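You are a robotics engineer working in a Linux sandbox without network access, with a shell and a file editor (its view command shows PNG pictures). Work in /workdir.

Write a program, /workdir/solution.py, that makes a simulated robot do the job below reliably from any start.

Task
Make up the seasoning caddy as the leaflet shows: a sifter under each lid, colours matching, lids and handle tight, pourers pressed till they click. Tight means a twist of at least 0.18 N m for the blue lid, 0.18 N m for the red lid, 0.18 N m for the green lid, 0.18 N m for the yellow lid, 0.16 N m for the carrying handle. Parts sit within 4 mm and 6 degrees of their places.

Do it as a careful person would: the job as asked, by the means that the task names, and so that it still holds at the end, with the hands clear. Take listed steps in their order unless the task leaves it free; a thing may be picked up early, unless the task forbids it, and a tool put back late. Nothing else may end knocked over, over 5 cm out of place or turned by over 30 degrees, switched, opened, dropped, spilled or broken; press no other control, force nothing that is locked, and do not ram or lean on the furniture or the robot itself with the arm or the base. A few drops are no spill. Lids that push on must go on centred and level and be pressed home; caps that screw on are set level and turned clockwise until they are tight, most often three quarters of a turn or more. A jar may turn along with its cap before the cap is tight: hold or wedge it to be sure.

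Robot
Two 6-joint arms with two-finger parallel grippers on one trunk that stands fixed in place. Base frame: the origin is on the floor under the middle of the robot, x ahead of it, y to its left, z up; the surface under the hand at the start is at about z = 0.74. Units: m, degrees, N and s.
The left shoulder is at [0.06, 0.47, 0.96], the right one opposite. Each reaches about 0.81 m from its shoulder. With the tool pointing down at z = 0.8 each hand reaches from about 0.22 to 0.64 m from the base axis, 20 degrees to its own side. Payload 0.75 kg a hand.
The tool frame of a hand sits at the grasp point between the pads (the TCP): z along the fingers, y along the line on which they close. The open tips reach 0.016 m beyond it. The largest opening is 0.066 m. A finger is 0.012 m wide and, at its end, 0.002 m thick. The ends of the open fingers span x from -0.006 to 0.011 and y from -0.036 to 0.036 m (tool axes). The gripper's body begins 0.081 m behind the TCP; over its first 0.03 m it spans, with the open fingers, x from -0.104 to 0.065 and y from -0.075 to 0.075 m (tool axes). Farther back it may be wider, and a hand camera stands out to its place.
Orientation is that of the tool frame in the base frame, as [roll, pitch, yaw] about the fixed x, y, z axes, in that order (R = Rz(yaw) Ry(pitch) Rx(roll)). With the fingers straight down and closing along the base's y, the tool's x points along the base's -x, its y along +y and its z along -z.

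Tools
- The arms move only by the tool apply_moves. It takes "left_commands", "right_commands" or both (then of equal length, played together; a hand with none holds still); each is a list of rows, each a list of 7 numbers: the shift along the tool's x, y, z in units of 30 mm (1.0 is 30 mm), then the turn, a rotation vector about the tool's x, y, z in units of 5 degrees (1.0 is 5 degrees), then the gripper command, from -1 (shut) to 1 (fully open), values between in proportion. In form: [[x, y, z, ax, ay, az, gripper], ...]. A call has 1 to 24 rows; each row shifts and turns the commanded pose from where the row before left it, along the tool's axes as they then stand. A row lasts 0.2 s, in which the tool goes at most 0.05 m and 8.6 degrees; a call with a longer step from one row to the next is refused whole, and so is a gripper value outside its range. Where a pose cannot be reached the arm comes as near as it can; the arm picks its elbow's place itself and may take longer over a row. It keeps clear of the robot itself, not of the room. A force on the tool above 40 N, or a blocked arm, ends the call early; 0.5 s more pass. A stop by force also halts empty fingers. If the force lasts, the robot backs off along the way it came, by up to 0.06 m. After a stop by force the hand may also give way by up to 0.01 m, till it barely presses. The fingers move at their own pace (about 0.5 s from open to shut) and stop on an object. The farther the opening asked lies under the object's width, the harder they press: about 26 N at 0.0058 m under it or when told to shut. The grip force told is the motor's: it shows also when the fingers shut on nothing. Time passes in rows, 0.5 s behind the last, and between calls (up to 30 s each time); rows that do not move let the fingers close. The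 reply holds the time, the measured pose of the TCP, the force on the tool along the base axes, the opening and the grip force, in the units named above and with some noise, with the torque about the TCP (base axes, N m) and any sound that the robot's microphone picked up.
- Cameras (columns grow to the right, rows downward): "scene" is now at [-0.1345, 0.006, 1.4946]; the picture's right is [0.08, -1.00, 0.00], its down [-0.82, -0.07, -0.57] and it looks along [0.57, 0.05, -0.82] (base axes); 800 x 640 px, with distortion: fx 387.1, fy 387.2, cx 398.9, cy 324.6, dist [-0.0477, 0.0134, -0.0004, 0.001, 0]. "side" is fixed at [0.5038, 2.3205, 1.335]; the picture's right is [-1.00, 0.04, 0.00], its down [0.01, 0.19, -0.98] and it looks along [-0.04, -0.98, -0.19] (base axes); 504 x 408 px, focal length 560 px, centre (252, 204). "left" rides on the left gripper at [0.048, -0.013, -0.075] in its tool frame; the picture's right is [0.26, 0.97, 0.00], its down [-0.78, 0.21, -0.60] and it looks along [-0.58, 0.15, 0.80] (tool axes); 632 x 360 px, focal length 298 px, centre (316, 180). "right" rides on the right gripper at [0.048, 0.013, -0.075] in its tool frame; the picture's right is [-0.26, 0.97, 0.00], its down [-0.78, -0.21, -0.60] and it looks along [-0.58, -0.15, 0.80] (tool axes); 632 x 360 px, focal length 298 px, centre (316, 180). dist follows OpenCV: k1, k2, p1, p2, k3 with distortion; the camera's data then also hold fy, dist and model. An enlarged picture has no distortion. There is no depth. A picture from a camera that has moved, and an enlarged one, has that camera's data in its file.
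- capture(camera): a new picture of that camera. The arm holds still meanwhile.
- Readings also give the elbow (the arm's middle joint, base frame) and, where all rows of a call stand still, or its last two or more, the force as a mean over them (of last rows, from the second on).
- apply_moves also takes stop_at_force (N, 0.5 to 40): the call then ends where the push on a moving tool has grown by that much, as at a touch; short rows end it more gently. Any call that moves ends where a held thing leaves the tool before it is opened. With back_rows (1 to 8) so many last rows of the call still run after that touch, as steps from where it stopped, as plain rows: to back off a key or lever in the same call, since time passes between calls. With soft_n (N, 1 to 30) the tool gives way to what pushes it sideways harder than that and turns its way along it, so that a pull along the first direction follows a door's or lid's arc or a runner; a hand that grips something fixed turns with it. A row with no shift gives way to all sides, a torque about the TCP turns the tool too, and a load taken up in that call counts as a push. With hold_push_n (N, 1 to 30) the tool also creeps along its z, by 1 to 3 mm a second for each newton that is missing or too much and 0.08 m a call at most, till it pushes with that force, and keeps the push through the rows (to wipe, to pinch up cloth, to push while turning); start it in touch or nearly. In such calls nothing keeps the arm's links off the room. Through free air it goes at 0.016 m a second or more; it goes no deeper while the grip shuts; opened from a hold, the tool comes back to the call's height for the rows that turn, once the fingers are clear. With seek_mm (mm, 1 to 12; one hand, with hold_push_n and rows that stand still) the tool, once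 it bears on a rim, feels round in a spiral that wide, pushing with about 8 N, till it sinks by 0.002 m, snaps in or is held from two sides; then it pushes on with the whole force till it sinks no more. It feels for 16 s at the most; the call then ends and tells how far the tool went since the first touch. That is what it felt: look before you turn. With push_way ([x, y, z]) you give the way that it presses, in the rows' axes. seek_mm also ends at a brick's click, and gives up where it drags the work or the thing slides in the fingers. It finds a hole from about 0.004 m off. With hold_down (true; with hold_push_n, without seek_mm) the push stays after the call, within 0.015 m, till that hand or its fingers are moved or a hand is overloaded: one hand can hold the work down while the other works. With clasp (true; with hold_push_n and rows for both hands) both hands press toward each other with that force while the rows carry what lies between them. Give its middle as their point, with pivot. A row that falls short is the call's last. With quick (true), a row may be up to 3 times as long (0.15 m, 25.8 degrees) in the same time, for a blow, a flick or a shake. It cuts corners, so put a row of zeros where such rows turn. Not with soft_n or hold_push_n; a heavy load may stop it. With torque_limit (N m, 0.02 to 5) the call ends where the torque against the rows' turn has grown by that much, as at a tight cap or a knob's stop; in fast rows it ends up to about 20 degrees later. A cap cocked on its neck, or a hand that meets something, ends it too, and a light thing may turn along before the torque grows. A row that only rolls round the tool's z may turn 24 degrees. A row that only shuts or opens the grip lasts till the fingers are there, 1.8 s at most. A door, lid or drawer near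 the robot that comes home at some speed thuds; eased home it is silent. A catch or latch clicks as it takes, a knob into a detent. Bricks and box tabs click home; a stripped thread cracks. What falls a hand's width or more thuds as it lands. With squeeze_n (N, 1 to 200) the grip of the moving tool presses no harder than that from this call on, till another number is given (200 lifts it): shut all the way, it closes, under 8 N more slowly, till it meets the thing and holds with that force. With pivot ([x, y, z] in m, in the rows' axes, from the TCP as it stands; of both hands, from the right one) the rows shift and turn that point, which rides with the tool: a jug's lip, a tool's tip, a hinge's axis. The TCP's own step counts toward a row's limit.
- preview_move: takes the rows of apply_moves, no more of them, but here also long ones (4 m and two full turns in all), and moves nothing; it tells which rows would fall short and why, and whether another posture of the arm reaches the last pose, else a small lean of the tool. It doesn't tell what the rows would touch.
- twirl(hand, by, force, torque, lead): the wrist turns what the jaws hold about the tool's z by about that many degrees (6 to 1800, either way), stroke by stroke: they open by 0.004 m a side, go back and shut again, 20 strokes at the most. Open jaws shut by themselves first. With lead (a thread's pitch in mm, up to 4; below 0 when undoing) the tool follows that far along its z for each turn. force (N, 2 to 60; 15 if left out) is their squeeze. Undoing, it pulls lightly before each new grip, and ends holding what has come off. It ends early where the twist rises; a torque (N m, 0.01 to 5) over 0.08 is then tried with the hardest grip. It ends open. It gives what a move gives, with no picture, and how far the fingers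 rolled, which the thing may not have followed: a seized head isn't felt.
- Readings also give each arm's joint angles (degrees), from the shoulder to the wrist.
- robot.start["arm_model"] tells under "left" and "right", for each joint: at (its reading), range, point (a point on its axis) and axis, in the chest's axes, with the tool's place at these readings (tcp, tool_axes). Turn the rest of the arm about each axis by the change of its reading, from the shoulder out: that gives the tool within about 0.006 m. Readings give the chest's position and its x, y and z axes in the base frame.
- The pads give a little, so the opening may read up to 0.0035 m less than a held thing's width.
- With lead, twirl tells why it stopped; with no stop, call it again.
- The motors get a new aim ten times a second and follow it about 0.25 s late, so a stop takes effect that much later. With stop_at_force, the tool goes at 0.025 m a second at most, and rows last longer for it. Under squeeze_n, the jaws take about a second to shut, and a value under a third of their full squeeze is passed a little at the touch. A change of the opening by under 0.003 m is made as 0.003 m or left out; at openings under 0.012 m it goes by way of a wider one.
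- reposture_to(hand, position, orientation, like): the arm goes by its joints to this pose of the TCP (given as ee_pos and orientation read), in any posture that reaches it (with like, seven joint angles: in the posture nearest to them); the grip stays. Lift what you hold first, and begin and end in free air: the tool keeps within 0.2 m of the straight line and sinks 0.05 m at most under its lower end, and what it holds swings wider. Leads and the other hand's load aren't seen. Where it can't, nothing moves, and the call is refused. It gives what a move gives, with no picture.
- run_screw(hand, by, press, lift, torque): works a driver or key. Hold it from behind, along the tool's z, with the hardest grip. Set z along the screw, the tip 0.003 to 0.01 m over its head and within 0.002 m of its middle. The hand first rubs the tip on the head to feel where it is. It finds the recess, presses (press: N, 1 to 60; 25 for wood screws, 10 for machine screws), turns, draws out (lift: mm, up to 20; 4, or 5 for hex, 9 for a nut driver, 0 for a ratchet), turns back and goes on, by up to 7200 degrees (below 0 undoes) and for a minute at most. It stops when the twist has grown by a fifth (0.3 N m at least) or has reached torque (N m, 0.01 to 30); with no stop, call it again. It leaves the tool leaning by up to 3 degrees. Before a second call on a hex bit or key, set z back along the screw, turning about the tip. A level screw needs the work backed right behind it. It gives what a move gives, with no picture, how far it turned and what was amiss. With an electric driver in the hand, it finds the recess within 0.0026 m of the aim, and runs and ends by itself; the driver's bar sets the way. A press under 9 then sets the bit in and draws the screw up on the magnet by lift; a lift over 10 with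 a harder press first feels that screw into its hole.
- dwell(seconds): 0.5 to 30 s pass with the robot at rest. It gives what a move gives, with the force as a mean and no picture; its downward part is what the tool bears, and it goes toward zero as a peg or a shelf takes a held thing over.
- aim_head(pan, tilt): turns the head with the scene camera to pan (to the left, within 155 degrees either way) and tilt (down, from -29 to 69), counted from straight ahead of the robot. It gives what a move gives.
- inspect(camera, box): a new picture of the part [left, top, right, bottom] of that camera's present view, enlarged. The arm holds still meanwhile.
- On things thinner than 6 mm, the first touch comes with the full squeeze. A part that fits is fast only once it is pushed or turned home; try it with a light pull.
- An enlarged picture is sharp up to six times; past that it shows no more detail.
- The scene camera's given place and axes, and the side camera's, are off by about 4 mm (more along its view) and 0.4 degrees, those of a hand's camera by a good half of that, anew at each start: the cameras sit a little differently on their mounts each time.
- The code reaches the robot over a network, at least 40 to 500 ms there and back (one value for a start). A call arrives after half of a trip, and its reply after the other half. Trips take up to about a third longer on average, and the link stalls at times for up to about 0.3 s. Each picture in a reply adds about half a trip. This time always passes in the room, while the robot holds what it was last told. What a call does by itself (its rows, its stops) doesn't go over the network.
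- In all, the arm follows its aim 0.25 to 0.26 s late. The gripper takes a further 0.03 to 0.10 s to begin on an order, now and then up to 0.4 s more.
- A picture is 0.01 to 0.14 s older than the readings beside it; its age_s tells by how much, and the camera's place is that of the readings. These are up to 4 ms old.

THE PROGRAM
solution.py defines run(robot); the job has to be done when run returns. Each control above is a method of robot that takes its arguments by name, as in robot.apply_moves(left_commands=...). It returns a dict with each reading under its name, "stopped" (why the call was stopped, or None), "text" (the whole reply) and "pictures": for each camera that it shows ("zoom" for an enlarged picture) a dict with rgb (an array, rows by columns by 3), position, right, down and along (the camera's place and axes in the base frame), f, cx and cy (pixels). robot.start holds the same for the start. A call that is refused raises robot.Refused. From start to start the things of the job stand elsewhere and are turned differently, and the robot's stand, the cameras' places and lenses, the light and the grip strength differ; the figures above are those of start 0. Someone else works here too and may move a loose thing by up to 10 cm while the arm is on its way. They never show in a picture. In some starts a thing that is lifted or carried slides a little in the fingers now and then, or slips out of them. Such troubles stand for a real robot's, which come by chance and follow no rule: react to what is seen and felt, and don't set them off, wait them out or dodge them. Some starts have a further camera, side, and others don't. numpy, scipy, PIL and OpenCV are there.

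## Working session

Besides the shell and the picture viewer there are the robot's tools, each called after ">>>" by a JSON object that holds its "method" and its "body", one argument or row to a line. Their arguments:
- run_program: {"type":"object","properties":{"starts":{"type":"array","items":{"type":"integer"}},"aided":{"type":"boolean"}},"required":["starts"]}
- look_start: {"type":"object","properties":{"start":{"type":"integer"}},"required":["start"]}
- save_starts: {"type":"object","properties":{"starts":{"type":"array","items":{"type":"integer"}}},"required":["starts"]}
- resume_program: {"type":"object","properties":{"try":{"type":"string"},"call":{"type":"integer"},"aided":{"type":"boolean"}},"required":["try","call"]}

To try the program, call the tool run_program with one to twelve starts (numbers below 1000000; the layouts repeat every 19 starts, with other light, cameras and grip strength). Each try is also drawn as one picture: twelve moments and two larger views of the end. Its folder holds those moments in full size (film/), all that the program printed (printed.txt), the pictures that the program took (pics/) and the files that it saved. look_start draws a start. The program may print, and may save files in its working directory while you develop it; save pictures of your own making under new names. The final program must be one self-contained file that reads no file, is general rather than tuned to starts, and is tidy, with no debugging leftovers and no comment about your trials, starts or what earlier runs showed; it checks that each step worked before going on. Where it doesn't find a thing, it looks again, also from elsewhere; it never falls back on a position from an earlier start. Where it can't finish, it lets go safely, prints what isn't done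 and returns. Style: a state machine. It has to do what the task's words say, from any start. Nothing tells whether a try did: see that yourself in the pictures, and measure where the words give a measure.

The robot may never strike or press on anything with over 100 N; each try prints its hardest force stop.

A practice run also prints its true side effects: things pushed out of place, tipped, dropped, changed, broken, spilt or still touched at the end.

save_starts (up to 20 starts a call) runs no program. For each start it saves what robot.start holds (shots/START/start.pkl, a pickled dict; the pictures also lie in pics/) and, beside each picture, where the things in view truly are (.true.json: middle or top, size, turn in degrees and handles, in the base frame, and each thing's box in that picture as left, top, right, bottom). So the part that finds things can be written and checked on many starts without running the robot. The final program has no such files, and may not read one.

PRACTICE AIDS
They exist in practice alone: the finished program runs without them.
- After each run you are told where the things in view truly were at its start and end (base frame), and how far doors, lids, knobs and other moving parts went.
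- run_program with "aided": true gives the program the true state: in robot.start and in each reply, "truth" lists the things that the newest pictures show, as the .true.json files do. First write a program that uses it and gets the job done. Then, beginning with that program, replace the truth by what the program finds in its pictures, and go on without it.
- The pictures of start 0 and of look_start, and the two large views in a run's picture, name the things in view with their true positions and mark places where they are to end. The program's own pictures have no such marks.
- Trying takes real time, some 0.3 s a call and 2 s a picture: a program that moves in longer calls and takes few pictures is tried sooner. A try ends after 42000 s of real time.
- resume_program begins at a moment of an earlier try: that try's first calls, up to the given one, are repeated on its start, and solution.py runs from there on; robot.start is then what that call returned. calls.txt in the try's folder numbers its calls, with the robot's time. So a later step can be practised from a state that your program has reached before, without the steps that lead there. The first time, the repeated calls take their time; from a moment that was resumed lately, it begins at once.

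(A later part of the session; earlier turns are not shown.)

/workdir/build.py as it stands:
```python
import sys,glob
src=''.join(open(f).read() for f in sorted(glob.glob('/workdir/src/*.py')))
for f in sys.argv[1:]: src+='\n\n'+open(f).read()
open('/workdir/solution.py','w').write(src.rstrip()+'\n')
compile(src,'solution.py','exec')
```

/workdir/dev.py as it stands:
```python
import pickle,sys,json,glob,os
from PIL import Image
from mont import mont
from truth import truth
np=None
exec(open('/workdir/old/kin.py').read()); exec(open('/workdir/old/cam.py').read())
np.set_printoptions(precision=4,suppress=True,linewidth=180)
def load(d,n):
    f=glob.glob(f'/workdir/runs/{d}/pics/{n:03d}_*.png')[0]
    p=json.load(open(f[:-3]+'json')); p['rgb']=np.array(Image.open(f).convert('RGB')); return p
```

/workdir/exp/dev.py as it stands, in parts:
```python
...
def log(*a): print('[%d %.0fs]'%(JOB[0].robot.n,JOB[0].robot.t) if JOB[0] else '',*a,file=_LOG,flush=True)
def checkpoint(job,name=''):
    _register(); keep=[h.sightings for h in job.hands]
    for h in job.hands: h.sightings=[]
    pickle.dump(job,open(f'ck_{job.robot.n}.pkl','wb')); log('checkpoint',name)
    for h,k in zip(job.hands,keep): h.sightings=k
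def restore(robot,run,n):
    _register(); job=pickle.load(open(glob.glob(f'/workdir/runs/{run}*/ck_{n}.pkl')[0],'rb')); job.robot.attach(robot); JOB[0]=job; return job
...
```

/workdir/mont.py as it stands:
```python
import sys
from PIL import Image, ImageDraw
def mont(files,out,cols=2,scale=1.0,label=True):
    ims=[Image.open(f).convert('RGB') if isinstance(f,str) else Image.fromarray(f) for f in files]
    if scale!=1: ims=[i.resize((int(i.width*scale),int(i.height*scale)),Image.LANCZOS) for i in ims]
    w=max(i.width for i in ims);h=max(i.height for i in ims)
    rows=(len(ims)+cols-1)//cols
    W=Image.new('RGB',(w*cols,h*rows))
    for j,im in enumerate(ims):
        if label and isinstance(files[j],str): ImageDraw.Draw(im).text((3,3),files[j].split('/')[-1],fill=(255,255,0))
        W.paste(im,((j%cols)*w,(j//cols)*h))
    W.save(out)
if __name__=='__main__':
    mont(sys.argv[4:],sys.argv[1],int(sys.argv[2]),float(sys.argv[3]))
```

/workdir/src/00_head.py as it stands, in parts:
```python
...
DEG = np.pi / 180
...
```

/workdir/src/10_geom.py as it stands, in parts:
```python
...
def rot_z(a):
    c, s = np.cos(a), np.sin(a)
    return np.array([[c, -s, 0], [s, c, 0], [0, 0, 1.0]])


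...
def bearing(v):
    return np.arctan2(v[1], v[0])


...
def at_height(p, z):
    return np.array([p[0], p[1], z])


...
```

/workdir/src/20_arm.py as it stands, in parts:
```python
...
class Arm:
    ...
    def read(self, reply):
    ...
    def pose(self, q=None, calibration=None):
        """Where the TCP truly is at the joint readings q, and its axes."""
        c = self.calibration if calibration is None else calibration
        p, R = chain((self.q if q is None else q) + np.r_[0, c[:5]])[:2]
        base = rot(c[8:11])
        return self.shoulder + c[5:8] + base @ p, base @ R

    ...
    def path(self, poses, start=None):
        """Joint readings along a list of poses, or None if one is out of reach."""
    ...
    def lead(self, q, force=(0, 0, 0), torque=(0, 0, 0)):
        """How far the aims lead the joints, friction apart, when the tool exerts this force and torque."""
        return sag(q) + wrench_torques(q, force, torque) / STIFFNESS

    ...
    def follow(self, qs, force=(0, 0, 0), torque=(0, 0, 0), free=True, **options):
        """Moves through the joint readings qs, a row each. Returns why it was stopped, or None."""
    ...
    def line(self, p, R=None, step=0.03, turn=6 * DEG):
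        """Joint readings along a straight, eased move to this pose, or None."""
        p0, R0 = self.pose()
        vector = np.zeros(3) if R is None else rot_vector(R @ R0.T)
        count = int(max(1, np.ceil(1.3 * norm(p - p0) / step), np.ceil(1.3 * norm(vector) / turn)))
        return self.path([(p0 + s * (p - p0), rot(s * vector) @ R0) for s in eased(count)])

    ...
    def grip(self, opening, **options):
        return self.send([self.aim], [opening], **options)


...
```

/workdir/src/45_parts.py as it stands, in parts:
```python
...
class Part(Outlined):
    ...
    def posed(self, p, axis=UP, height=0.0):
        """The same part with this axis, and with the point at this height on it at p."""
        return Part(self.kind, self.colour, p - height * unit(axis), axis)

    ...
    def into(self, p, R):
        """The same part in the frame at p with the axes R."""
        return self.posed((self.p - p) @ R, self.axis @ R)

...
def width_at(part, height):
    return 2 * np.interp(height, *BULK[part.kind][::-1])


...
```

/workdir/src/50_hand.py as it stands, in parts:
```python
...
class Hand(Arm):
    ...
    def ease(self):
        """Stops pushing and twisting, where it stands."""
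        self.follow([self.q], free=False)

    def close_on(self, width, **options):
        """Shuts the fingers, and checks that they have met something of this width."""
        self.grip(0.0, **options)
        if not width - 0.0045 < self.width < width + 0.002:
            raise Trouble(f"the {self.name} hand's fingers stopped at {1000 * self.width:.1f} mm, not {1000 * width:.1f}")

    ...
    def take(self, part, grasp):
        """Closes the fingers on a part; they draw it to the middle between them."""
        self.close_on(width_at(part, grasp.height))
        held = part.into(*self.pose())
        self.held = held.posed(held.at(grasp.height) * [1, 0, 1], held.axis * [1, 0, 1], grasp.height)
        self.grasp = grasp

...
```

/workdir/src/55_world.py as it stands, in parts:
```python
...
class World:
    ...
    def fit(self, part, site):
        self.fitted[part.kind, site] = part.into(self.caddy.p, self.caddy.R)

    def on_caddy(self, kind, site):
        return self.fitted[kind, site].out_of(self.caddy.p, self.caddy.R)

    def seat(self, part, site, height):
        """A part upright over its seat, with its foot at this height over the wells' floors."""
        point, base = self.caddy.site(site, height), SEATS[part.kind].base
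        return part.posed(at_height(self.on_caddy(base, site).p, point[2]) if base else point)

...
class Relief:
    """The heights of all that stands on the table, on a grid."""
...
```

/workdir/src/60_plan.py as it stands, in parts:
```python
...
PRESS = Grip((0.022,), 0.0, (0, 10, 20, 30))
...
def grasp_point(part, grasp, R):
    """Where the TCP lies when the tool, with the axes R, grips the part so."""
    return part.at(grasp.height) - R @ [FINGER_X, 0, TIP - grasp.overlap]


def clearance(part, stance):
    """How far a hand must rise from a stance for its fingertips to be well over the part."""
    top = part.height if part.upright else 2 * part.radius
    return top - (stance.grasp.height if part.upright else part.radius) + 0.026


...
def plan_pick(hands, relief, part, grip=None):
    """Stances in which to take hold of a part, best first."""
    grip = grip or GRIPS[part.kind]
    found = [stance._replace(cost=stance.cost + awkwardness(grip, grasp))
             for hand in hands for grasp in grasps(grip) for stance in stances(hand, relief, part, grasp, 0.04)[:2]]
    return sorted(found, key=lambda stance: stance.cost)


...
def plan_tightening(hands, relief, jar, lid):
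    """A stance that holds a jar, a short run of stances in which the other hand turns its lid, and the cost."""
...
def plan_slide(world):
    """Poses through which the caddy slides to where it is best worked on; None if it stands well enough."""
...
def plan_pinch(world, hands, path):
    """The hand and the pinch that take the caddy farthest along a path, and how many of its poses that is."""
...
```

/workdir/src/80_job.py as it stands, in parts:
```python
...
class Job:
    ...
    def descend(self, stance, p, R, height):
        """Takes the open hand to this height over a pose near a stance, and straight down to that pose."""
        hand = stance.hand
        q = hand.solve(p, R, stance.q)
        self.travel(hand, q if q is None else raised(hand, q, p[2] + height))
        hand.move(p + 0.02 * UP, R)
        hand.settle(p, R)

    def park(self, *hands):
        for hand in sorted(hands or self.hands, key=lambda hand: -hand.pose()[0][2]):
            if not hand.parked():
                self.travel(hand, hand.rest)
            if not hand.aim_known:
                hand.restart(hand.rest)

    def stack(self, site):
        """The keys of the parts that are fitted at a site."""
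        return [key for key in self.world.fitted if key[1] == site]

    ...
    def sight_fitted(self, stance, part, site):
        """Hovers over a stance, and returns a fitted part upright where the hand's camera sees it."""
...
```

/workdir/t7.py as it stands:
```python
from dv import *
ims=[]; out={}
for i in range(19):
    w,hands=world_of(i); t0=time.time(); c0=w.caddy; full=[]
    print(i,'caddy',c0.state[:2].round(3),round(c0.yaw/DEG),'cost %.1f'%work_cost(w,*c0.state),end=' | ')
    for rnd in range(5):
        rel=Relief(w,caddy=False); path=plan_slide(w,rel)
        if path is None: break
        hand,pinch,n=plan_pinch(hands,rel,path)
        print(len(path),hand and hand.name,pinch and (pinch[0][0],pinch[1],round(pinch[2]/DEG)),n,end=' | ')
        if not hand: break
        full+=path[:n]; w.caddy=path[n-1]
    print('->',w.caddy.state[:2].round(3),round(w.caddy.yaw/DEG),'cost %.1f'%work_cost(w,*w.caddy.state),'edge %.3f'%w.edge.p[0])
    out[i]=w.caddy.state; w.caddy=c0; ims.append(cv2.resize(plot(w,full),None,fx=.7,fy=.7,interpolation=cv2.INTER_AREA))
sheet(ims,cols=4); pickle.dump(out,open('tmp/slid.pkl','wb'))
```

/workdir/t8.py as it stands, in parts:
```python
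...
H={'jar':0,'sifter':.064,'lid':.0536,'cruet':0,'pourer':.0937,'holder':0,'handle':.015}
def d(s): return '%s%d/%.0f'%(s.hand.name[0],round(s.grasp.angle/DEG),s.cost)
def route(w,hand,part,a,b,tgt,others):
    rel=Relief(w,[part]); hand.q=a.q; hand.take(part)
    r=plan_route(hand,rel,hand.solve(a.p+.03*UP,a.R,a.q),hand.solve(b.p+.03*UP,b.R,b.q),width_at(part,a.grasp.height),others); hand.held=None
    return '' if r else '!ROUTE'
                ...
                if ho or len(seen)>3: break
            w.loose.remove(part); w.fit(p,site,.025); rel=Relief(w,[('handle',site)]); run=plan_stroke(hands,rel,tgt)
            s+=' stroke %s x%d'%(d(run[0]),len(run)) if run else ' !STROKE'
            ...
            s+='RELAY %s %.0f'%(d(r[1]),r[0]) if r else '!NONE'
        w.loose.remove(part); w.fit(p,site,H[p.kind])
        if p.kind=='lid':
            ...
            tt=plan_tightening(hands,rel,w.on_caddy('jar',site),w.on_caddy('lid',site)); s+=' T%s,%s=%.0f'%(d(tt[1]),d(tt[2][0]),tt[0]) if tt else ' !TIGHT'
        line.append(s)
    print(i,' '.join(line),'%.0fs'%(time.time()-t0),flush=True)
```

```bash
cd /workdir && python3 - <<'E'
s=open('t7.py').read()
s=s.replace("rel=Relief(w,caddy=False); path=plan_slide(w,rel)","path=plan_slide(w)").replace("plan_pinch(hands,rel,path)","plan_pinch(w,hands,path)")
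open('t7.py','w').write(s)
s=open('t8.py').read()
s=s.replace("hand.q=a.q; hand.take(part)","hand.q=a.q; hand.held=part.into(a.p,a.R)").replace("w.fit(p,site,.025)","w.fit(w.seat(p,site,.025),site)").replace("w.fit(p,site,H[p.kind])","w.fit(w.seat(p,site,H[p.kind]),site)")
s=s.replace("        line.append(s)\n    print","        if p.kind=='pourer':\n            o=plan_pick(hands,Relief(w,[('pourer',site),('cruet',site)]),w.on_caddy('pourer',site),PRESS); s+=' P'+d(o[0]) if o else ' !PRESS'\n        if p.kind in('lid','pourer') or '!' in s or 'RELAY' in s: line.append(s)\n    print")
open('t8.py','w').write(s)
E
python3 t7.py | cut -c1-200; (python3 t8.py 0 1 2 3 4 5 6 7 8 9 > tmp/o1 2>&1 & python3 t8.py 10 11 12 13 14 15 16 17 18 > tmp/o2 2>&1; wait); cat tmp/o1 tmp/o2
```

```text
0 caddy [ 0.451 -0.014] 190 cost 752.7 | 34 right (0.072, 0, 0) 31 | 4 left (0.0, 0, 0) 4 | -> [0.391 0.056] 355 cost 1.5 edge 0.250
1 caddy [0.443 0.158] 183 cost 810.0 | 36 left (0.0, 0, 0) 36 | -> [0.383 0.078] 353 cost 0.2 edge 0.241
2 caddy [0.426 0.01 ] 234 cost 395.5 | 25 left (-0.072, 0, 0) 25 | -> [0.386 0.08 ] 354 cost 0.3 edge 0.242
3 caddy [0.446 0.162] 173 cost 908.9 | 37 left (0.0, 3.141592653589793, 0) 37 | -> [0.396 0.092] -7 cost 0.8 edge 0.252
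4 caddy [0.453 0.162] 199 cost 671.1 | 32 left (0.0, 0, 0) 32 | -> [0.393 0.082] 354 cost 0.6 edge 0.253
5 caddy [0.469 0.013] 277 cost 174.2 | 16 right (0.0, 0, 12) 16 | -> [0.379 0.083] 352 cost 0.0 edge 0.219
6 caddy [0.497 0.099] 162 cost 820.7 | 34 left (0.0, 3.141592653589793, 0) 34 | -> [0.427 0.079] -3 cost 5.9 edge 0.302
7 caddy [0.506 0.03 ] 75 cost 220.2 | 17 left (0.0, 3.141592653589793, 24) 17 | -> [0.436 0.08 ] -5 cost 6.6 edge 0.307
8 caddy [ 0.43  -0.034] 253 cost 294.3 | 22 right (0.0, 0, 0) 22 | -> [0.38  0.056] 353 cost 1.0 edge 0.224
9 caddy [ 0.505 -0.014] 170 cost 918.6 | 36 right (0.0, 3.141592653589793, 36) 20 | 17 left (0.0, 3.141592653589793, 36) 17 | -> [0.425 0.066] -5 cost 4.7 edge 0.293
10 caddy [0.451 0.117] 347 cost 10.7 | 7 left (0.0, 0, 0) 7 | -> [0.391 0.077] 352 cost 0.6 edge 0.252
11 caddy [0.425 0.139] 78 cost 211.8 | 18 left (0.0, 3.141592653589793, 0) 18 | -> [0.385 0.079] -7 cost 0.3 edge 0.244
12 caddy [0.491 0.075] 324 cost 41.9 | 8 left (0.0, 0, 0) 8 | -> [0.421 0.075] 354 cost 3.2 edge 0.283
13 caddy [ 0.451 -0.029] 41 cost 94.0 | 11 right (0.0, 3.141592653589793, 0) 11 | -> [0.391 0.061] -9 cost 1.0 edge 0.249
14 caddy [0.483 0.068] 269 cost 206.7 | 18 left (0.0, 0, 0) 18 | -> [0.423 0.078] 354 cost 4.7 edge 0.294
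15 caddy [0.493 0.167] 8 cost 39.2 | 9 left (0.0, 0, 0) 9 | -> [0.423 0.087] -2 cost 4.7 edge 0.293
16 caddy [0.528 0.004] 272 cost 222.3 | 18 right (0.0, 0, 24) 18 | -> [0.428 0.084] 357 cost 4.8 edge 0.295
17 caddy [ 0.451 -0.032] 271 cost 211.1 | 19 right (0.0, 0, 0) 19 | -> [0.381 0.048] 356 cost 2.2 edge 0.241
18 caddy [0.452 0.018] 311 cost 60.5 | 9 right (0.0, 0, 12) 9 | -> [0.392 0.078] 351 cost 0.7 edge 0.254
0 lb:r0/0>0 Sl0/1x46 Tr64/4,l30/0=7 lr:r0/0>0 Sr0/1x45 Tr64/3,l40/1=6 lg:r10/1>0 Sl10/1x25 Tr64/2,l40/1=5 ly:r20/1>0 Sl30/0x16 Tr64/1,l30/1=4 pb:l75/2>0 Pl0/0 po:l55/1>0 Pl10/0 handle direct:r-75/2>r-75/1 [r-90/1 h95 ho 1.0] stroke l0/0 x45 1s 16s
1 lb:r0/0>0 Sr0/0x45 Tr64/6,l20/0=9 lr:r10/1>0 Sl0/1x46 Tr64/3,l40/1=6 lg:r20/1>0 Sl0/0x45 Tr64/2,l40/1=5 ly:r30/1>0 Sl30/1x19 Tr64/1,l40/1=4 pb:l45/2>0 Pl0/0 po:l45/0>0 Pl10/0 handle direct:r60/2>r60/1 [r90/1 h95 ho 1.0] stroke l0/1 x46 2s 16s
2 lb:r0/0>0 Sr0/0x45 Tr64/5,l30/1=8 lr:r10/1>0 Sl0/1x46 Tr64/3,l40/1=6 lg:r20/1>0 Sl0/0x45 Tr64/2,l30/1=5 ly:r30/2>0 Sl30/1x19 Tr64/1,l20/1=4 pb:l45/0>0 Pl0/0 po:l55/1>0 Pl10/0 handle direct:r60/2>r60/0 [r75/2 h108 -] [r60/2 h108 -] [r90/2 h108 ho 3.4] stroke l0/1 x46 2s 17s
3 lb:r10/0>0 Sl0/1x45 Tr64/4,l30/0=7 lr:r10/0>0 Sl0/1x45 Tr57/2,l20/1=7 lg:r20/1>0 Sl0/1x46 Tr64/3,l40/1=6 ly:r30/1>0 Sl30/0x19 Tr64/1,l20/1=4 pb:l45/1>0 Pl0/0 po:l45/1>0 Pl10/0 handle direct:r-75/2>r-75/1 [r90/1 h108 ho 3.4] stroke l0/1 x45 2s 15s
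4 lb:r0/0>0 Sl0/1x45 Tr64/4,l30/0=7 lr:r10/0>0 Sl0/1x45 Tr57/2,l30/1=7 lg:r20/1>0 Sl0/0x45 Tr57/2,l20/0=6 ly:r30/2>0 Sl30/1x19 Tr57/0,l20/0=5 pb:l55/1>0 Pl0/0 po:l55/0>0 Pl10/0 handle direct:- [r120/3 h95 ho 1.3] stroke l0/1 x45 1s 15s
5 lb:r0/0>0 Sr0/0x45 Tr64/12,l20/0=14 lr:r10/1>0 Sl0/1x46 Tr64/3,l20/0=6 lg:r20/1>0 Sl0/0x45 Tr64/2,l40/1=5 ly:r30/2>0 Sl30/0x20 Tr64/1,l20/0=4 pb:l55/0>0 Pl0/0 po:l55/1>0 Pl0/0 handle direct:- [r90/0 h95 ho 1.0] stroke l0/1 x46 1s 15s
6 lb:r10/0>0 Sl0/0x45 Tr64/2,l30/0=5 lr:r10/0>0 Sl0/0x45 Tr64/2,l40/1=5 lg:r20/1>1 Sl30/1x23 Tr64/2,l30/1=5 ly:r40/2>0 Sl30/0x14 Tr64/2,l40/3=6 pb:l55/2>0 Pl0/0 po:l65/1>0 Pl10/0 handle direct:r60/2>r60/0 [r60/2 h108 -] [r75/2 h108 -] [r60/2 h95 -] [r-60/3 h108 -] stroke l0/1 x45 3s 18s
7 lb:r10/1>0 Sl0/0x45 Tr64/3,l30/0=5 lr:r20/1>0 Sl0/0x45 Tr64/2,l40/1=5 lg:r30/2>0 Sl30/0x22 Tr64/2,l40/1=5 ly:r40/2>0 Sl30/0x13 Tr64/1,l40/1=5 pb:l55/0>0 Pl0/0 po:l45/0>0 Pl20/1 handle direct:r60/4>r60/0 [r75/3 h65 ho 0.4] stroke l0/0 x45 1s 17s
8 lb:r0/0>0 Sr0/0x45 Tr64/6,l30/1=9 lr:r0/0>0 Sr0/0x45 Tr64/3,l40/1=6 lg:r10/1>0 Sl0/0x45 Tr64/2,l40/1=5 ly:r20/1>0 Sl30/1x17 Tr64/1,l20/0=4 pb:l55/1>0 Pl0/0 po:l-45/2>0 Pl10/0 handle direct:r60/1>r60/0 [r90/0 h95 ho 1.2] stroke l0/0 x45 2s 19s
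9 sy:!NONE lb:r0/0>0 Sl0/0x45 Tr64/3,l30/0=5 lr:r10/1>0 Sl0/1x45 Tr64/2,l30/1=5 lg:r20/1>0 Sl30/1x22 Tr64/2,l40/1=5 ly:r30/2>0 Sl30/0x13 Tr64/1,l40/3=5 pb:l45/1>0 Pl0/0 po:l55/1>0 Pl20/1 handle direct:r-75/6>r-75/1 [r75/3 h50 ho 0.5] stroke l0/1 x45 2s 19s
10 lb:r0/0>0 Sl0/1x45 Tr64/5,l30/1=8 lr:r10/2>0 Sl0/1x45 Tr64/3,l30/1=6 lg:r20/1>0 Sl0/0x45 Tr57/2,l30/0=6 ly:r30/2>0 Sl30/0x18 Tr57/1,l30/1=6 pb:l75/4>0 Pl0/0 po:l55/1>0 Pl10/0 handle direct:r-75/4>r-75/1 [r105/1 h95 ho 0.9] stroke l0/1 x45 1s 15s
11 lb:r0/0>0 Sr0/0x45 Tr64/5,l30/0=8 lr:r10/0>0 Sl0/1x46 Tr64/3,l40/1=6 lg:r20/1>0 Sl0/0x45 Tr64/3,l30/0=6 ly:r30/1>0 Sl30/1x19 Tr57/0,l20/0=5 pb:l55/2>0 Pl0/0 po:l45/0>0 Pl10/0 handle direct:- [r90/6 h50 ho 0.7] stroke l0/1 x46 1s 16s
12 lb:r10/0>0 Sl0/0x45 Tr64/3,l30/0=5 lr:r10/1>0 Sl0/1x45 Tr64/2,l40/1=5 lg:r30/9>0 Sl20/1x23 Tr64/2,l40/1=5 ly:r30/2>0 Sl30/1x14 Tr64/1,l40/3=5 pb:l55/1>0 Pl0/0 po:l45/0>0 Pl10/0 handle direct:- [r105/2 h95 ho 0.9] stroke l0/1 x45 1s 15s
13 lb:r20/1>0 Sr0/1x45 Tr64/5,l30/1=8 lr:r10/1>0 Sl0/1x45 Tr64/3,l30/1=6 lg:r10/1>0 Sl0/1x45 Tr64/2,l40/1=5 ly:r20/1>0 Sl30/0x16 Tr64/1,l20/0=4 pb:l-55/3>0 Pl0/0 po:l90/6>1 Pl10/0 handle direct:r75/2>r75/1 [r90/1 h95 ho 1.1] stroke l0/0 x45 2s 16s
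14 lb:r10/1>0 Sl0/0x45 Tr64/3,l30/0=5 lr:r10/0>0 Sl0/1x45 Tr64/4,l40/1=7 lg:r20/1>0 Sl20/1x23 Tr64/2,l40/1=5 ly:r30/1>1 Sl30/1x14 Tr64/1,l40/3=4 pb:l65/1>0 Pl0/0 po:l45/2>0 Pl10/0 handle direct:r75/1>r75/1 [r90/1 h108 ho 3.4] stroke l0/1 x45 2s 15s
15 lb:r10/1>0 Sl0/0x45 Tr64/2,l30/0=5 lr:r30/3>0 Sl0/1x45 Tr57/2,l20/0=6 lg:r30/2>0 Sl0/1x45 Tr64/2,l40/1=5 ly:r40/2>0 Sl30/1x16 Tr57/2,l40/1=6 pb:l55/2>0 Pl0/0 po:l45/1>0 Pl10/0 handle direct:r-75/2>r-75/1 [r-75/2 h95 ho 1.6] stroke l0/1 x45 1s 14s
16 lb:r10/1>0 Sl0/0x45 Tr64/2,l30/0=5 lr:r20/1>0 Sl0/1x45 Tr64/2,l40/1=5 lg:r30/2>0 Sl20/1x23 Tr64/1,l40/1=4 ly:r40/2>0 Sl30/0x15 Tr64/1,l40/1=5 pb:l45/1>0 Pl0/0 po:l65/1>0 Pl10/0 handle direct:r-60/5>r-60/0 [r75/3 h50 ho 0.4] stroke l0/0 x45 1s 17s
17 lb:r0/0>0 Sr0/1x45 Tr64/5,l20/0=8 lr:r0/0>0 Sr0/1x45 Tr64/3,l30/1=6 lg:r10/1>0 Sl10/1x25 Tr64/2,l40/1=5 ly:r20/1>0 Sl30/0x16 Tr64/0,l20/0=4 pb:l65/2>0 Pl0/0 po:l55/1>0 Pl10/0 handle direct:- [r90/1 h80 ho 0.7] stroke l0/0 x45 2s 18s
18 lb:r0/0>0 Sl0/1x45 Tr57/3,l30/0=8 lr:r10/1>0 Sl0/1x45 Tr64/3,l40/1=6 lg:r20/1>0 Sl0/0x45 Tr64/2,l30/1=5 ly:r30/2>0 Sl30/0x17 Tr64/1,l20/0=4 pb:l75/2>0 Pl0/0 po:l45/2>0 Pl10/0 handle direct:r60/2>r60/0 [r90/0 h95 ho 1.0] stroke l0/1 x45 2s 19s
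```

```bash
cd /workdir && grep checkpoint runs/034_start7/dev.log; cat > exp/e24.py <<'E'
VERBOSE=False
def tr(job):
    T={t['name']:t for t in job.robot.capture(camera='scene').get('truth') or []}
    for h in job.hands: T.update({t['name']:t for t in job.robot.capture(camera=h.name).get('truth') or []})
    return [(T[n]['yaw'],T[n]['centre'][2]) if n in T else None for n in('blue lid','salt jar')]
def run(robot):
    job=restore(robot,'034_start7',304); self=job
    part, site = self.steps[0]
    jar, lid = self.world.on_caddy("jar", site), self.world.on_caddy("lid", site)
    _, hold, run = plan_tightening(self.hands, Relief(self.world, self.stack(site)), jar, lid)
    holder, turner = hold.hand, run[0].hand; log(hold.grasp,run[0].grasp,hold.opening,run[0].opening)
    self.park(turner)
    lid = self.sight_fitted(hold, part, site)
    jar = jar.posed(at_height(lid.p, jar.p[2]))
    self.descend(hold, grasp_point(jar, hold.grasp, hold.R), hold.R, clearance(jar, hold))
    holder.close_on(width_at(jar, hold.grasp.height))
    lid = self.sight_fitted(run[0], part, site)
    self.descend(run[0], grasp_point(lid, run[0].grasp, run[0].R), run[0].R, clearance(lid, run[0]))
    job.ctx=(hold,run,lid); checkpoint(job,'ready')
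    h=turner; grasp=run[0].grasp
    qs = h.path([(grasp_point(lid, grasp, s.R), s.R) for s in run], run[0].q)
    def show(tag): 
        R=h.pose()[1]; log(tag,'az %.1f'%(bearing(R[:,1])/DEG),'F',h.force,'T',h.torque,'roll %.2f'%(h.torque@R[:,2]),'lag',(h.aim-h.q-h.lead(h.q))/DEG,'w %.1f'%(h.width*1e3),h.reply['stopped'])
    log(tr(job))
    h.follow(qs,free=False); show('open fwd'); h.follow(qs[::-1],free=False); show('open back')
    h.close_on(.0466); show('closed')
    h.follow(qs[::-1][-1:]+h.path([(grasp_point(lid, grasp, rot_z(a*DEG)@run[0].R), rot_z(a*DEG)@run[0].R) for a in (4,8,12,16)]),free=False); show('undo'); log(tr(job))
    for a in (12,8,4,0,-4,-8,-12,-16):
        R=rot_z(a*DEG)@run[0].R; h.follow(h.path([(grasp_point(lid, grasp, R),R)]),free=False,torque_limit=.25); show(a); log(tr(job))
E
python3 build.py exp/dev.py exp/e24.py
```

```text
[225 381s] checkpoint fetch sifter on the yellow jar
[235 401s] checkpoint place sifter on the yellow jar
[252 429s] checkpoint slide blue lid
[252 429s] checkpoint fetch blue lid
[260 444s] checkpoint place blue lid
[270 457s] checkpoint screw blue lid
[304 559s] checkpoint tighten blue lid
[341 624s] checkpoint recover blue lid
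```

>>> {"method": "resume_program", "body": {
  "try": "034_start7",
  "call": 304,
  "aided": true
}}

```text
start 7: the program crashed; ended at 604 s after 22 calls; force stops 0; side effects: caddy jar0 is still touched; caddy lid0 is still touched; picture: runs/035_start7/film.png
truly, at the start (base frame, m): bamboo caddy middle [0.496, 0.026, 0.761], turned 75.0 degrees; salt jar middle [0.535, 0.276, 0.779], turned -168.0 degrees; sifter middle [0.343, -0.161, 0.745], turned -121.0 degrees; chilli jar middle [0.448, 0.425, 0.779], turned -90.0 degrees; sifter middle [0.422, -0.295, 0.749], turned 136.0 degrees; pepper jar middle [0.457, 0.335, 0.779], turned 171.0 degrees; sifter middle [0.645, -0.308, 0.749], turned -98.0 degrees; cumin jar middle [0.538, 0.425, 0.779], turned -90.0 degrees; sifter middle [0.481, -0.249, 0.749], turned -89.0 degrees; soy cruet middle [0.628, 0.34, 0.796], turned -90.0 degrees; vinegar cruet middle [0.608, 0.418, 0.796], turned -142.0 degrees; toothpick holder middle [0.604, 0.274, 0.774], turned -71.0 degrees; blue lid middle [0.538, -0.215, 0.755], turned -90.0 degrees; red lid middle [0.623, -0.385, 0.755], turned -90.0 degrees; green lid middle [0.525, -0.401, 0.755], turned 106.0 degrees; yellow lid middle [0.56, -0.284, 0.755], turned 12.0 degrees
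truly, at the end (base frame, m): bamboo caddy middle [0.429, 0.078, 0.761], turned -4.0 degrees; salt jar middle [0.319, 0.05, 0.787], turned -114.0 degrees; sifter middle [0.392, 0.043, 0.821], turned -111.0 degrees; chilli jar middle [0.392, 0.043, 0.787], turned -140.0 degrees; sifter middle [0.535, 0.031, 0.821], turned 5.0 degrees; pepper jar middle [0.464, 0.037, 0.787], turned 149.0 degrees; sifter middle [0.463, 0.036, 0.821], turned -19.0 degrees; cumin jar middle [0.535, 0.031, 0.787], turned -120.0 degrees; sifter middle [0.319, 0.05, 0.821], turned 35.0 degrees; soy cruet middle [0.628, 0.34, 0.796], turned -90.0 degrees; vinegar cruet middle [0.608, 0.418, 0.796], turned -142.0 degrees; toothpick holder middle [0.604, 0.274, 0.774], turned -71.0 degrees; blue lid middle [0.319, 0.05, 0.818], turned 11.0 degrees; red lid middle [0.623, -0.385, 0.755], turned -90.0 degrees; green lid middle [0.525, -0.401, 0.755], turned 106.0 degrees; yellow lid middle [0.56, -0.284, 0.755], turned 12.0 degrees
Traceback (most recent call last):
  File "solution.py", line 2277, in run
    h.follow(qs[::-1][-1:]+h.path([(grasp_point(lid, grasp, rot_z(a*DEG)@run[0].R), rot_z(a*DEG)@run[0].R) for a in (4,8,12,16)]),free=False); show('undo'); log(tr(job))
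             ~~~~~~~~~~~~~^~~~~~~~~~~~~~~~~~~~~~~~~~~~~~~~~~~~~~~~~~~~~~~~~~~~~~~~~~~~~~~~~~~~~~~~~~~~~~~~~~~~~~~~~~~~~~~~~~~~~~~
TypeError: can only concatenate list (not "NoneType") to list
```

```bash
cd /workdir && cat runs/035_start7/dev.log | cut -c1-260
```

```text
[304 559s] Grasp(height=0.027, overlap=0.007, angle=1.117010721276371) Grasp(height=0.016, overlap=0.007, angle=0.6981317007977318) 0.062 0.0626
[309 578s]   seated blue lid [-0.14 -0.01 -0.26] [-0.22 -0.57] plain 0.97
[317 594s]   seated blue lid [ 0.18  1.29 -0.1 ] [-0.17  0.28] plain 0.94
[320 598s] checkpoint ready
[323 598s] [(11.0, 0.818), (-114.0, 0.787)]
[324 601s] open fwd az -14.6 F [-6.   4.8  1.9] T [-0.03  0.06  0.19] roll -0.18 lag [ 0.3   0.38 -0.23  0.09  0.35  0.45] w 62.8 None
[325 602s] open back az 5.1 F [ 6.6 -6.8 -5. ] T [ 0.   -0.07 -0.2 ] roll 0.20 lag [-0.34 -1.07  0.85 -1.11 -0.38  0.54] w 62.8 None
[326 604s] closed az 5.3 F [ 3.2 -5.4 -1. ] T [-0.21  0.01 -0.01] roll -0.01 lag [-0.2  -0.89  0.49 -0.32 -0.07  0.04] w 45.6 None
```

```bash
cd /workdir && cat > exp/e24.py <<'E'
VERBOSE=False
def tr(job):
    T={t['name']:t for t in job.robot.capture(camera='scene').get('truth') or []}
    for h in job.hands:
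        if 'salt jar' not in T or 'blue lid' not in T: T.update({t['name']:t for t in job.robot.capture(camera=h.name).get('truth') or []})
    return [(T[n]['yaw']) if n in T else None for n in('blue lid','salt jar')]
def run(robot):
    job=restore(robot,'035_start7',320); hold,run,lid=job.ctx
    h=run[0].hand; g=hold.hand; grasp=run[0].grasp
    def path(*A): return h.path([(grasp_point(lid, grasp, rot_z(-a*DEG)@run[0].R), rot_z(-a*DEG)@run[0].R) for a in A])
    def show(tag,t=True): 
        R=h.pose()[1]; log(tag,'az %.1f'%(bearing(R[:,1])/DEG),'F',h.force,'T',h.torque,'roll %.2f'%(h.torque@R[:,2]),'w %.1f'%(h.width*1e3),(h.reply['stopped'] or '')[:40],tr(job) if t else '')
    h.close_on(.0466); show('closed')
    for a in (4,8,12,16,20):
        h.follow(path(a),free=False,torque_limit=.25); show(a)
    h.follow(path(16,12,8,4,0),free=False); show('undo')
    h.ease(); h.grip(.062); h.follow(path(4,8,12,16,20),free=False); show('open fwd',False); h.close_on(.0466); h.follow(path(16,12,8,4,0),free=False); show('undo')
    for k in range(3):
        h.follow(path(*range(2,21,2)),free=False,torque_limit=.2); show('tighten')
        h.ease(); h.grip(.062); h.follow(path(16,12,8,4,0),free=False); show('open back',False); h.close_on(.0466)
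    print(h.reply['text'])
E
python3 build.py exp/dev.py exp/e24.py
```

```text
(no output)
```

>>> {"method": "resume_program", "body": {
  "try": "035_start7",
  "call": 320,
  "aided": true
}}

```text
start 7: the program ran to its end; ended at 642 s after 38 calls; force stops 0; side effects: caddy jar0 is still touched; caddy lid0 is still touched; picture: runs/036_start7/film.png
truly, at the start (base frame, m): bamboo caddy middle [0.496, 0.026, 0.761], turned 75.0 degrees; salt jar middle [0.535, 0.276, 0.779], turned -168.0 degrees; sifter middle [0.343, -0.161, 0.745], turned -121.0 degrees; chilli jar middle [0.448, 0.425, 0.779], turned -90.0 degrees; sifter middle [0.422, -0.295, 0.749], turned 136.0 degrees; pepper jar middle [0.457, 0.335, 0.779], turned 171.0 degrees; sifter middle [0.645, -0.308, 0.749], turned -98.0 degrees; cumin jar middle [0.538, 0.425, 0.779], turned -90.0 degrees; sifter middle [0.481, -0.249, 0.749], turned -89.0 degrees; soy cruet middle [0.628, 0.34, 0.796], turned -90.0 degrees; vinegar cruet middle [0.608, 0.418, 0.796], turned -142.0 degrees; toothpick holder middle [0.604, 0.274, 0.774], turned -71.0 degrees; blue lid middle [0.538, -0.215, 0.755], turned -90.0 degrees; red lid middle [0.623, -0.385, 0.755], turned -90.0 degrees; green lid middle [0.525, -0.401, 0.755], turned 106.0 degrees; yellow lid middle [0.56, -0.284, 0.755], turned 12.0 degrees
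truly, at the end (base frame, m): bamboo caddy middle [0.43, 0.079, 0.761], turned -5.0 degrees; salt jar middle [0.319, 0.052, 0.788], turned -119.0 degrees; sifter middle [0.393, 0.045, 0.821], turned -112.0 degrees; chilli jar middle [0.393, 0.045, 0.787], turned -141.0 degrees; sifter middle [0.535, 0.031, 0.821], turned 5.0 degrees; pepper jar middle [0.464, 0.038, 0.787], turned 149.0 degrees; sifter middle [0.464, 0.037, 0.821], turned -20.0 degrees; cumin jar middle [0.535, 0.031, 0.787], turned -120.0 degrees; sifter middle [0.319, 0.053, 0.821], turned 30.0 degrees; soy cruet middle [0.628, 0.34, 0.796], turned -90.0 degrees; vinegar cruet middle [0.608, 0.418, 0.796], turned -142.0 degrees; toothpick holder middle [0.604, 0.274, 0.774], turned -71.0 degrees; blue lid middle [0.319, 0.053, 0.819], turned 6.0 degrees; red lid middle [0.623, -0.385, 0.755], turned -90.0 degrees; green lid middle [0.525, -0.401, 0.755], turned 106.0 degrees; yellow lid middle [0.56, -0.284, 0.755], turned 12.0 degrees
t: 641.5
left_ee_pos: [0.317, 0.0554, 0.8309]
left_orientation: [-175.1, 39.6, 103.0]
left_force: [5.2, -5.1, -2.1]
left_mean force: [6.52, -5.86, -1.98]
left_ft_torque: [-0.19, -0.09, -0.17]
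left_grip_width: 0.0459
left_grip_force: 32.9
left_joint angles: [49.5, 24.4, 0.0, 113.9, 71.9, 22.8, -93.1]
left_elbow: [0.1761, 0.335, 1.2089]
right_ee_pos: [0.2992, 0.0467, 0.7777]
right_orientation: [-179.9, 61.5, -89.6]
right_force: [0.4, 0.6, -0.5]
right_mean force: [0.11, 1.01, -0.78]
right_ft_torque: [0.05, -0.1, 0.18]
right_grip_width: 0.0448
right_grip_force: 32.9
right_joint angles: [54.9, 45.8, 0.0, 101.8, 124.5, 38.1, -150.0]
right_elbow: [0.2079, -0.2601, 1.126]
left joints allow a turn about the tool's z of: [80.0, -270.0]
chest position: [-0.0001, -0.0001, 0.9599]
chest axes: [[1.0, 0.0, -0.0001], [0.0, 1.0, 0.0], [0.0001, 0.0, 1.0]]
head pan, tilt: [7.9, 50.0]
```

```bash
cd /workdir && cat runs/036_start7/dev.log | cut -c1-260
```

```text
[322 600s] closed az 5.2 F [ 1.2 -2.5  4.8] T [0.14 0.13 0.1 ] roll -0.15 w 45.6  [11.0, -114.0]
[323 601s] TEXT ['stopped in row 1 (left hand): the torque grew by the amount asked; the commanded pose is now the measured one']
[324 601s] 4 az 3.0 F [ 3.6 -0.5  1.8] T [ 0.16  0.25 -0.64] roll 0.34 w 45.6 stopped in row 1 (left hand): the torque [10.0, -114.0]
[325 602s] TEXT ['stopped in row 1 (left hand): the torque grew by the amount asked; the commanded pose is now the measured one']
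[326 602s] 8 az 0.6 F [4.2 0.6 2.1] T [ 0.14  0.   -0.7 ] roll 0.54 w 45.4 stopped in row 1 (left hand): the torque [11.0, -115.0]
[327 604s] TEXT ['stopped in row 2 (left hand): the torque grew by the amount asked; the commanded pose is now the measured one']
[328 604s] 12 az -1.9 F [ 4.1 -0.2  1.9] T [ 0.24  0.04 -0.8 ] roll 0.58 w 45.4 stopped in row 2 (left hand): the torque [9.0, -116.0]
[329 605s] TEXT ['stopped in row 2 (left hand): the torque grew by the amount asked; the commanded pose is now the measured one']
[330 605s] 16 az -4.5 F [ 5.5 -2.2  1.5] T [ 0.22  0.07 -0.82] roll 0.58 w 45.4 stopped in row 2 (left hand): the torque [6.0, -117.0]
[331 607s] TEXT ['stopped in row 2 (left hand): the torque grew by the amount asked; the commanded pose is now the measured one']
[332 607s] 20 az -7.1 F [ 4.9 -1.6  0.8] T [ 0.2  -0.03 -0.78] roll 0.60 w 45.4 stopped in row 2 (left hand): the torque [5.0, -119.0]
[334 609s] undo az 4.9 F [ 7.1 -6.6 -6.3] T [ 0.2   0.57 -0.28] roll -0.14 w 45.4  [16.0, -119.0]
[337 613s] open fwd az -14.8 F [-6.8  5.2  3.5] T [-0.04  0.03  0.19] roll -0.16 w 62.4  
[340 616s] undo az 4.9 F [ 4.9 -3.  -0.5] T [ 0.23  0.28 -0.08] roll -0.10 w 45.5  [37.0, -119.0]
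[342 621s] tighten az -15.1 F [-7.   5.2  2.2] T [-0.16  0.02  0.27] roll -0.20 w 45.4  [17.0, -119.0]
[345 625s] open back az 4.9 F [ 7.1 -7.1 -4.9] T [ 0.    0.06 -0.03] roll -0.02 w 62.4  
[347 628s] TEXT ['stopped in row 3 (left hand): the torque grew by the amount asked; the commanded pose is now the measured one']
[348 628s] tighten az -0.4 F [0.5 0.  0.5] T [-0.13 -0.11 -0.21] roll 0.23 w 45.5 stopped in row 3 (left hand): the torque [10.0, -119.0]
[351 632s] open back az 5.1 F [ 6.1 -6.1 -5.5] T [-0.03 -0.01 -0.05] roll 0.04 w 61.5  
[353 636s] TEXT ['stopped in row 4 (left hand): the torque grew by the amount asked; the commanded pose is now the measured one']
[354 636s] tighten az -0.0 F [ 0.5 -1.1 -0.4] T [-0.13 -0.04 -0.22] roll 0.19 w 45.8 stopped in row 4 (left hand): the torque [6.0, -119.0]
[357 640s] open back az 4.6 F [ 6.3 -6.3 -5.7] T [ 0.07 -0.07 -0.18] roll 0.19 w 61.8  
```

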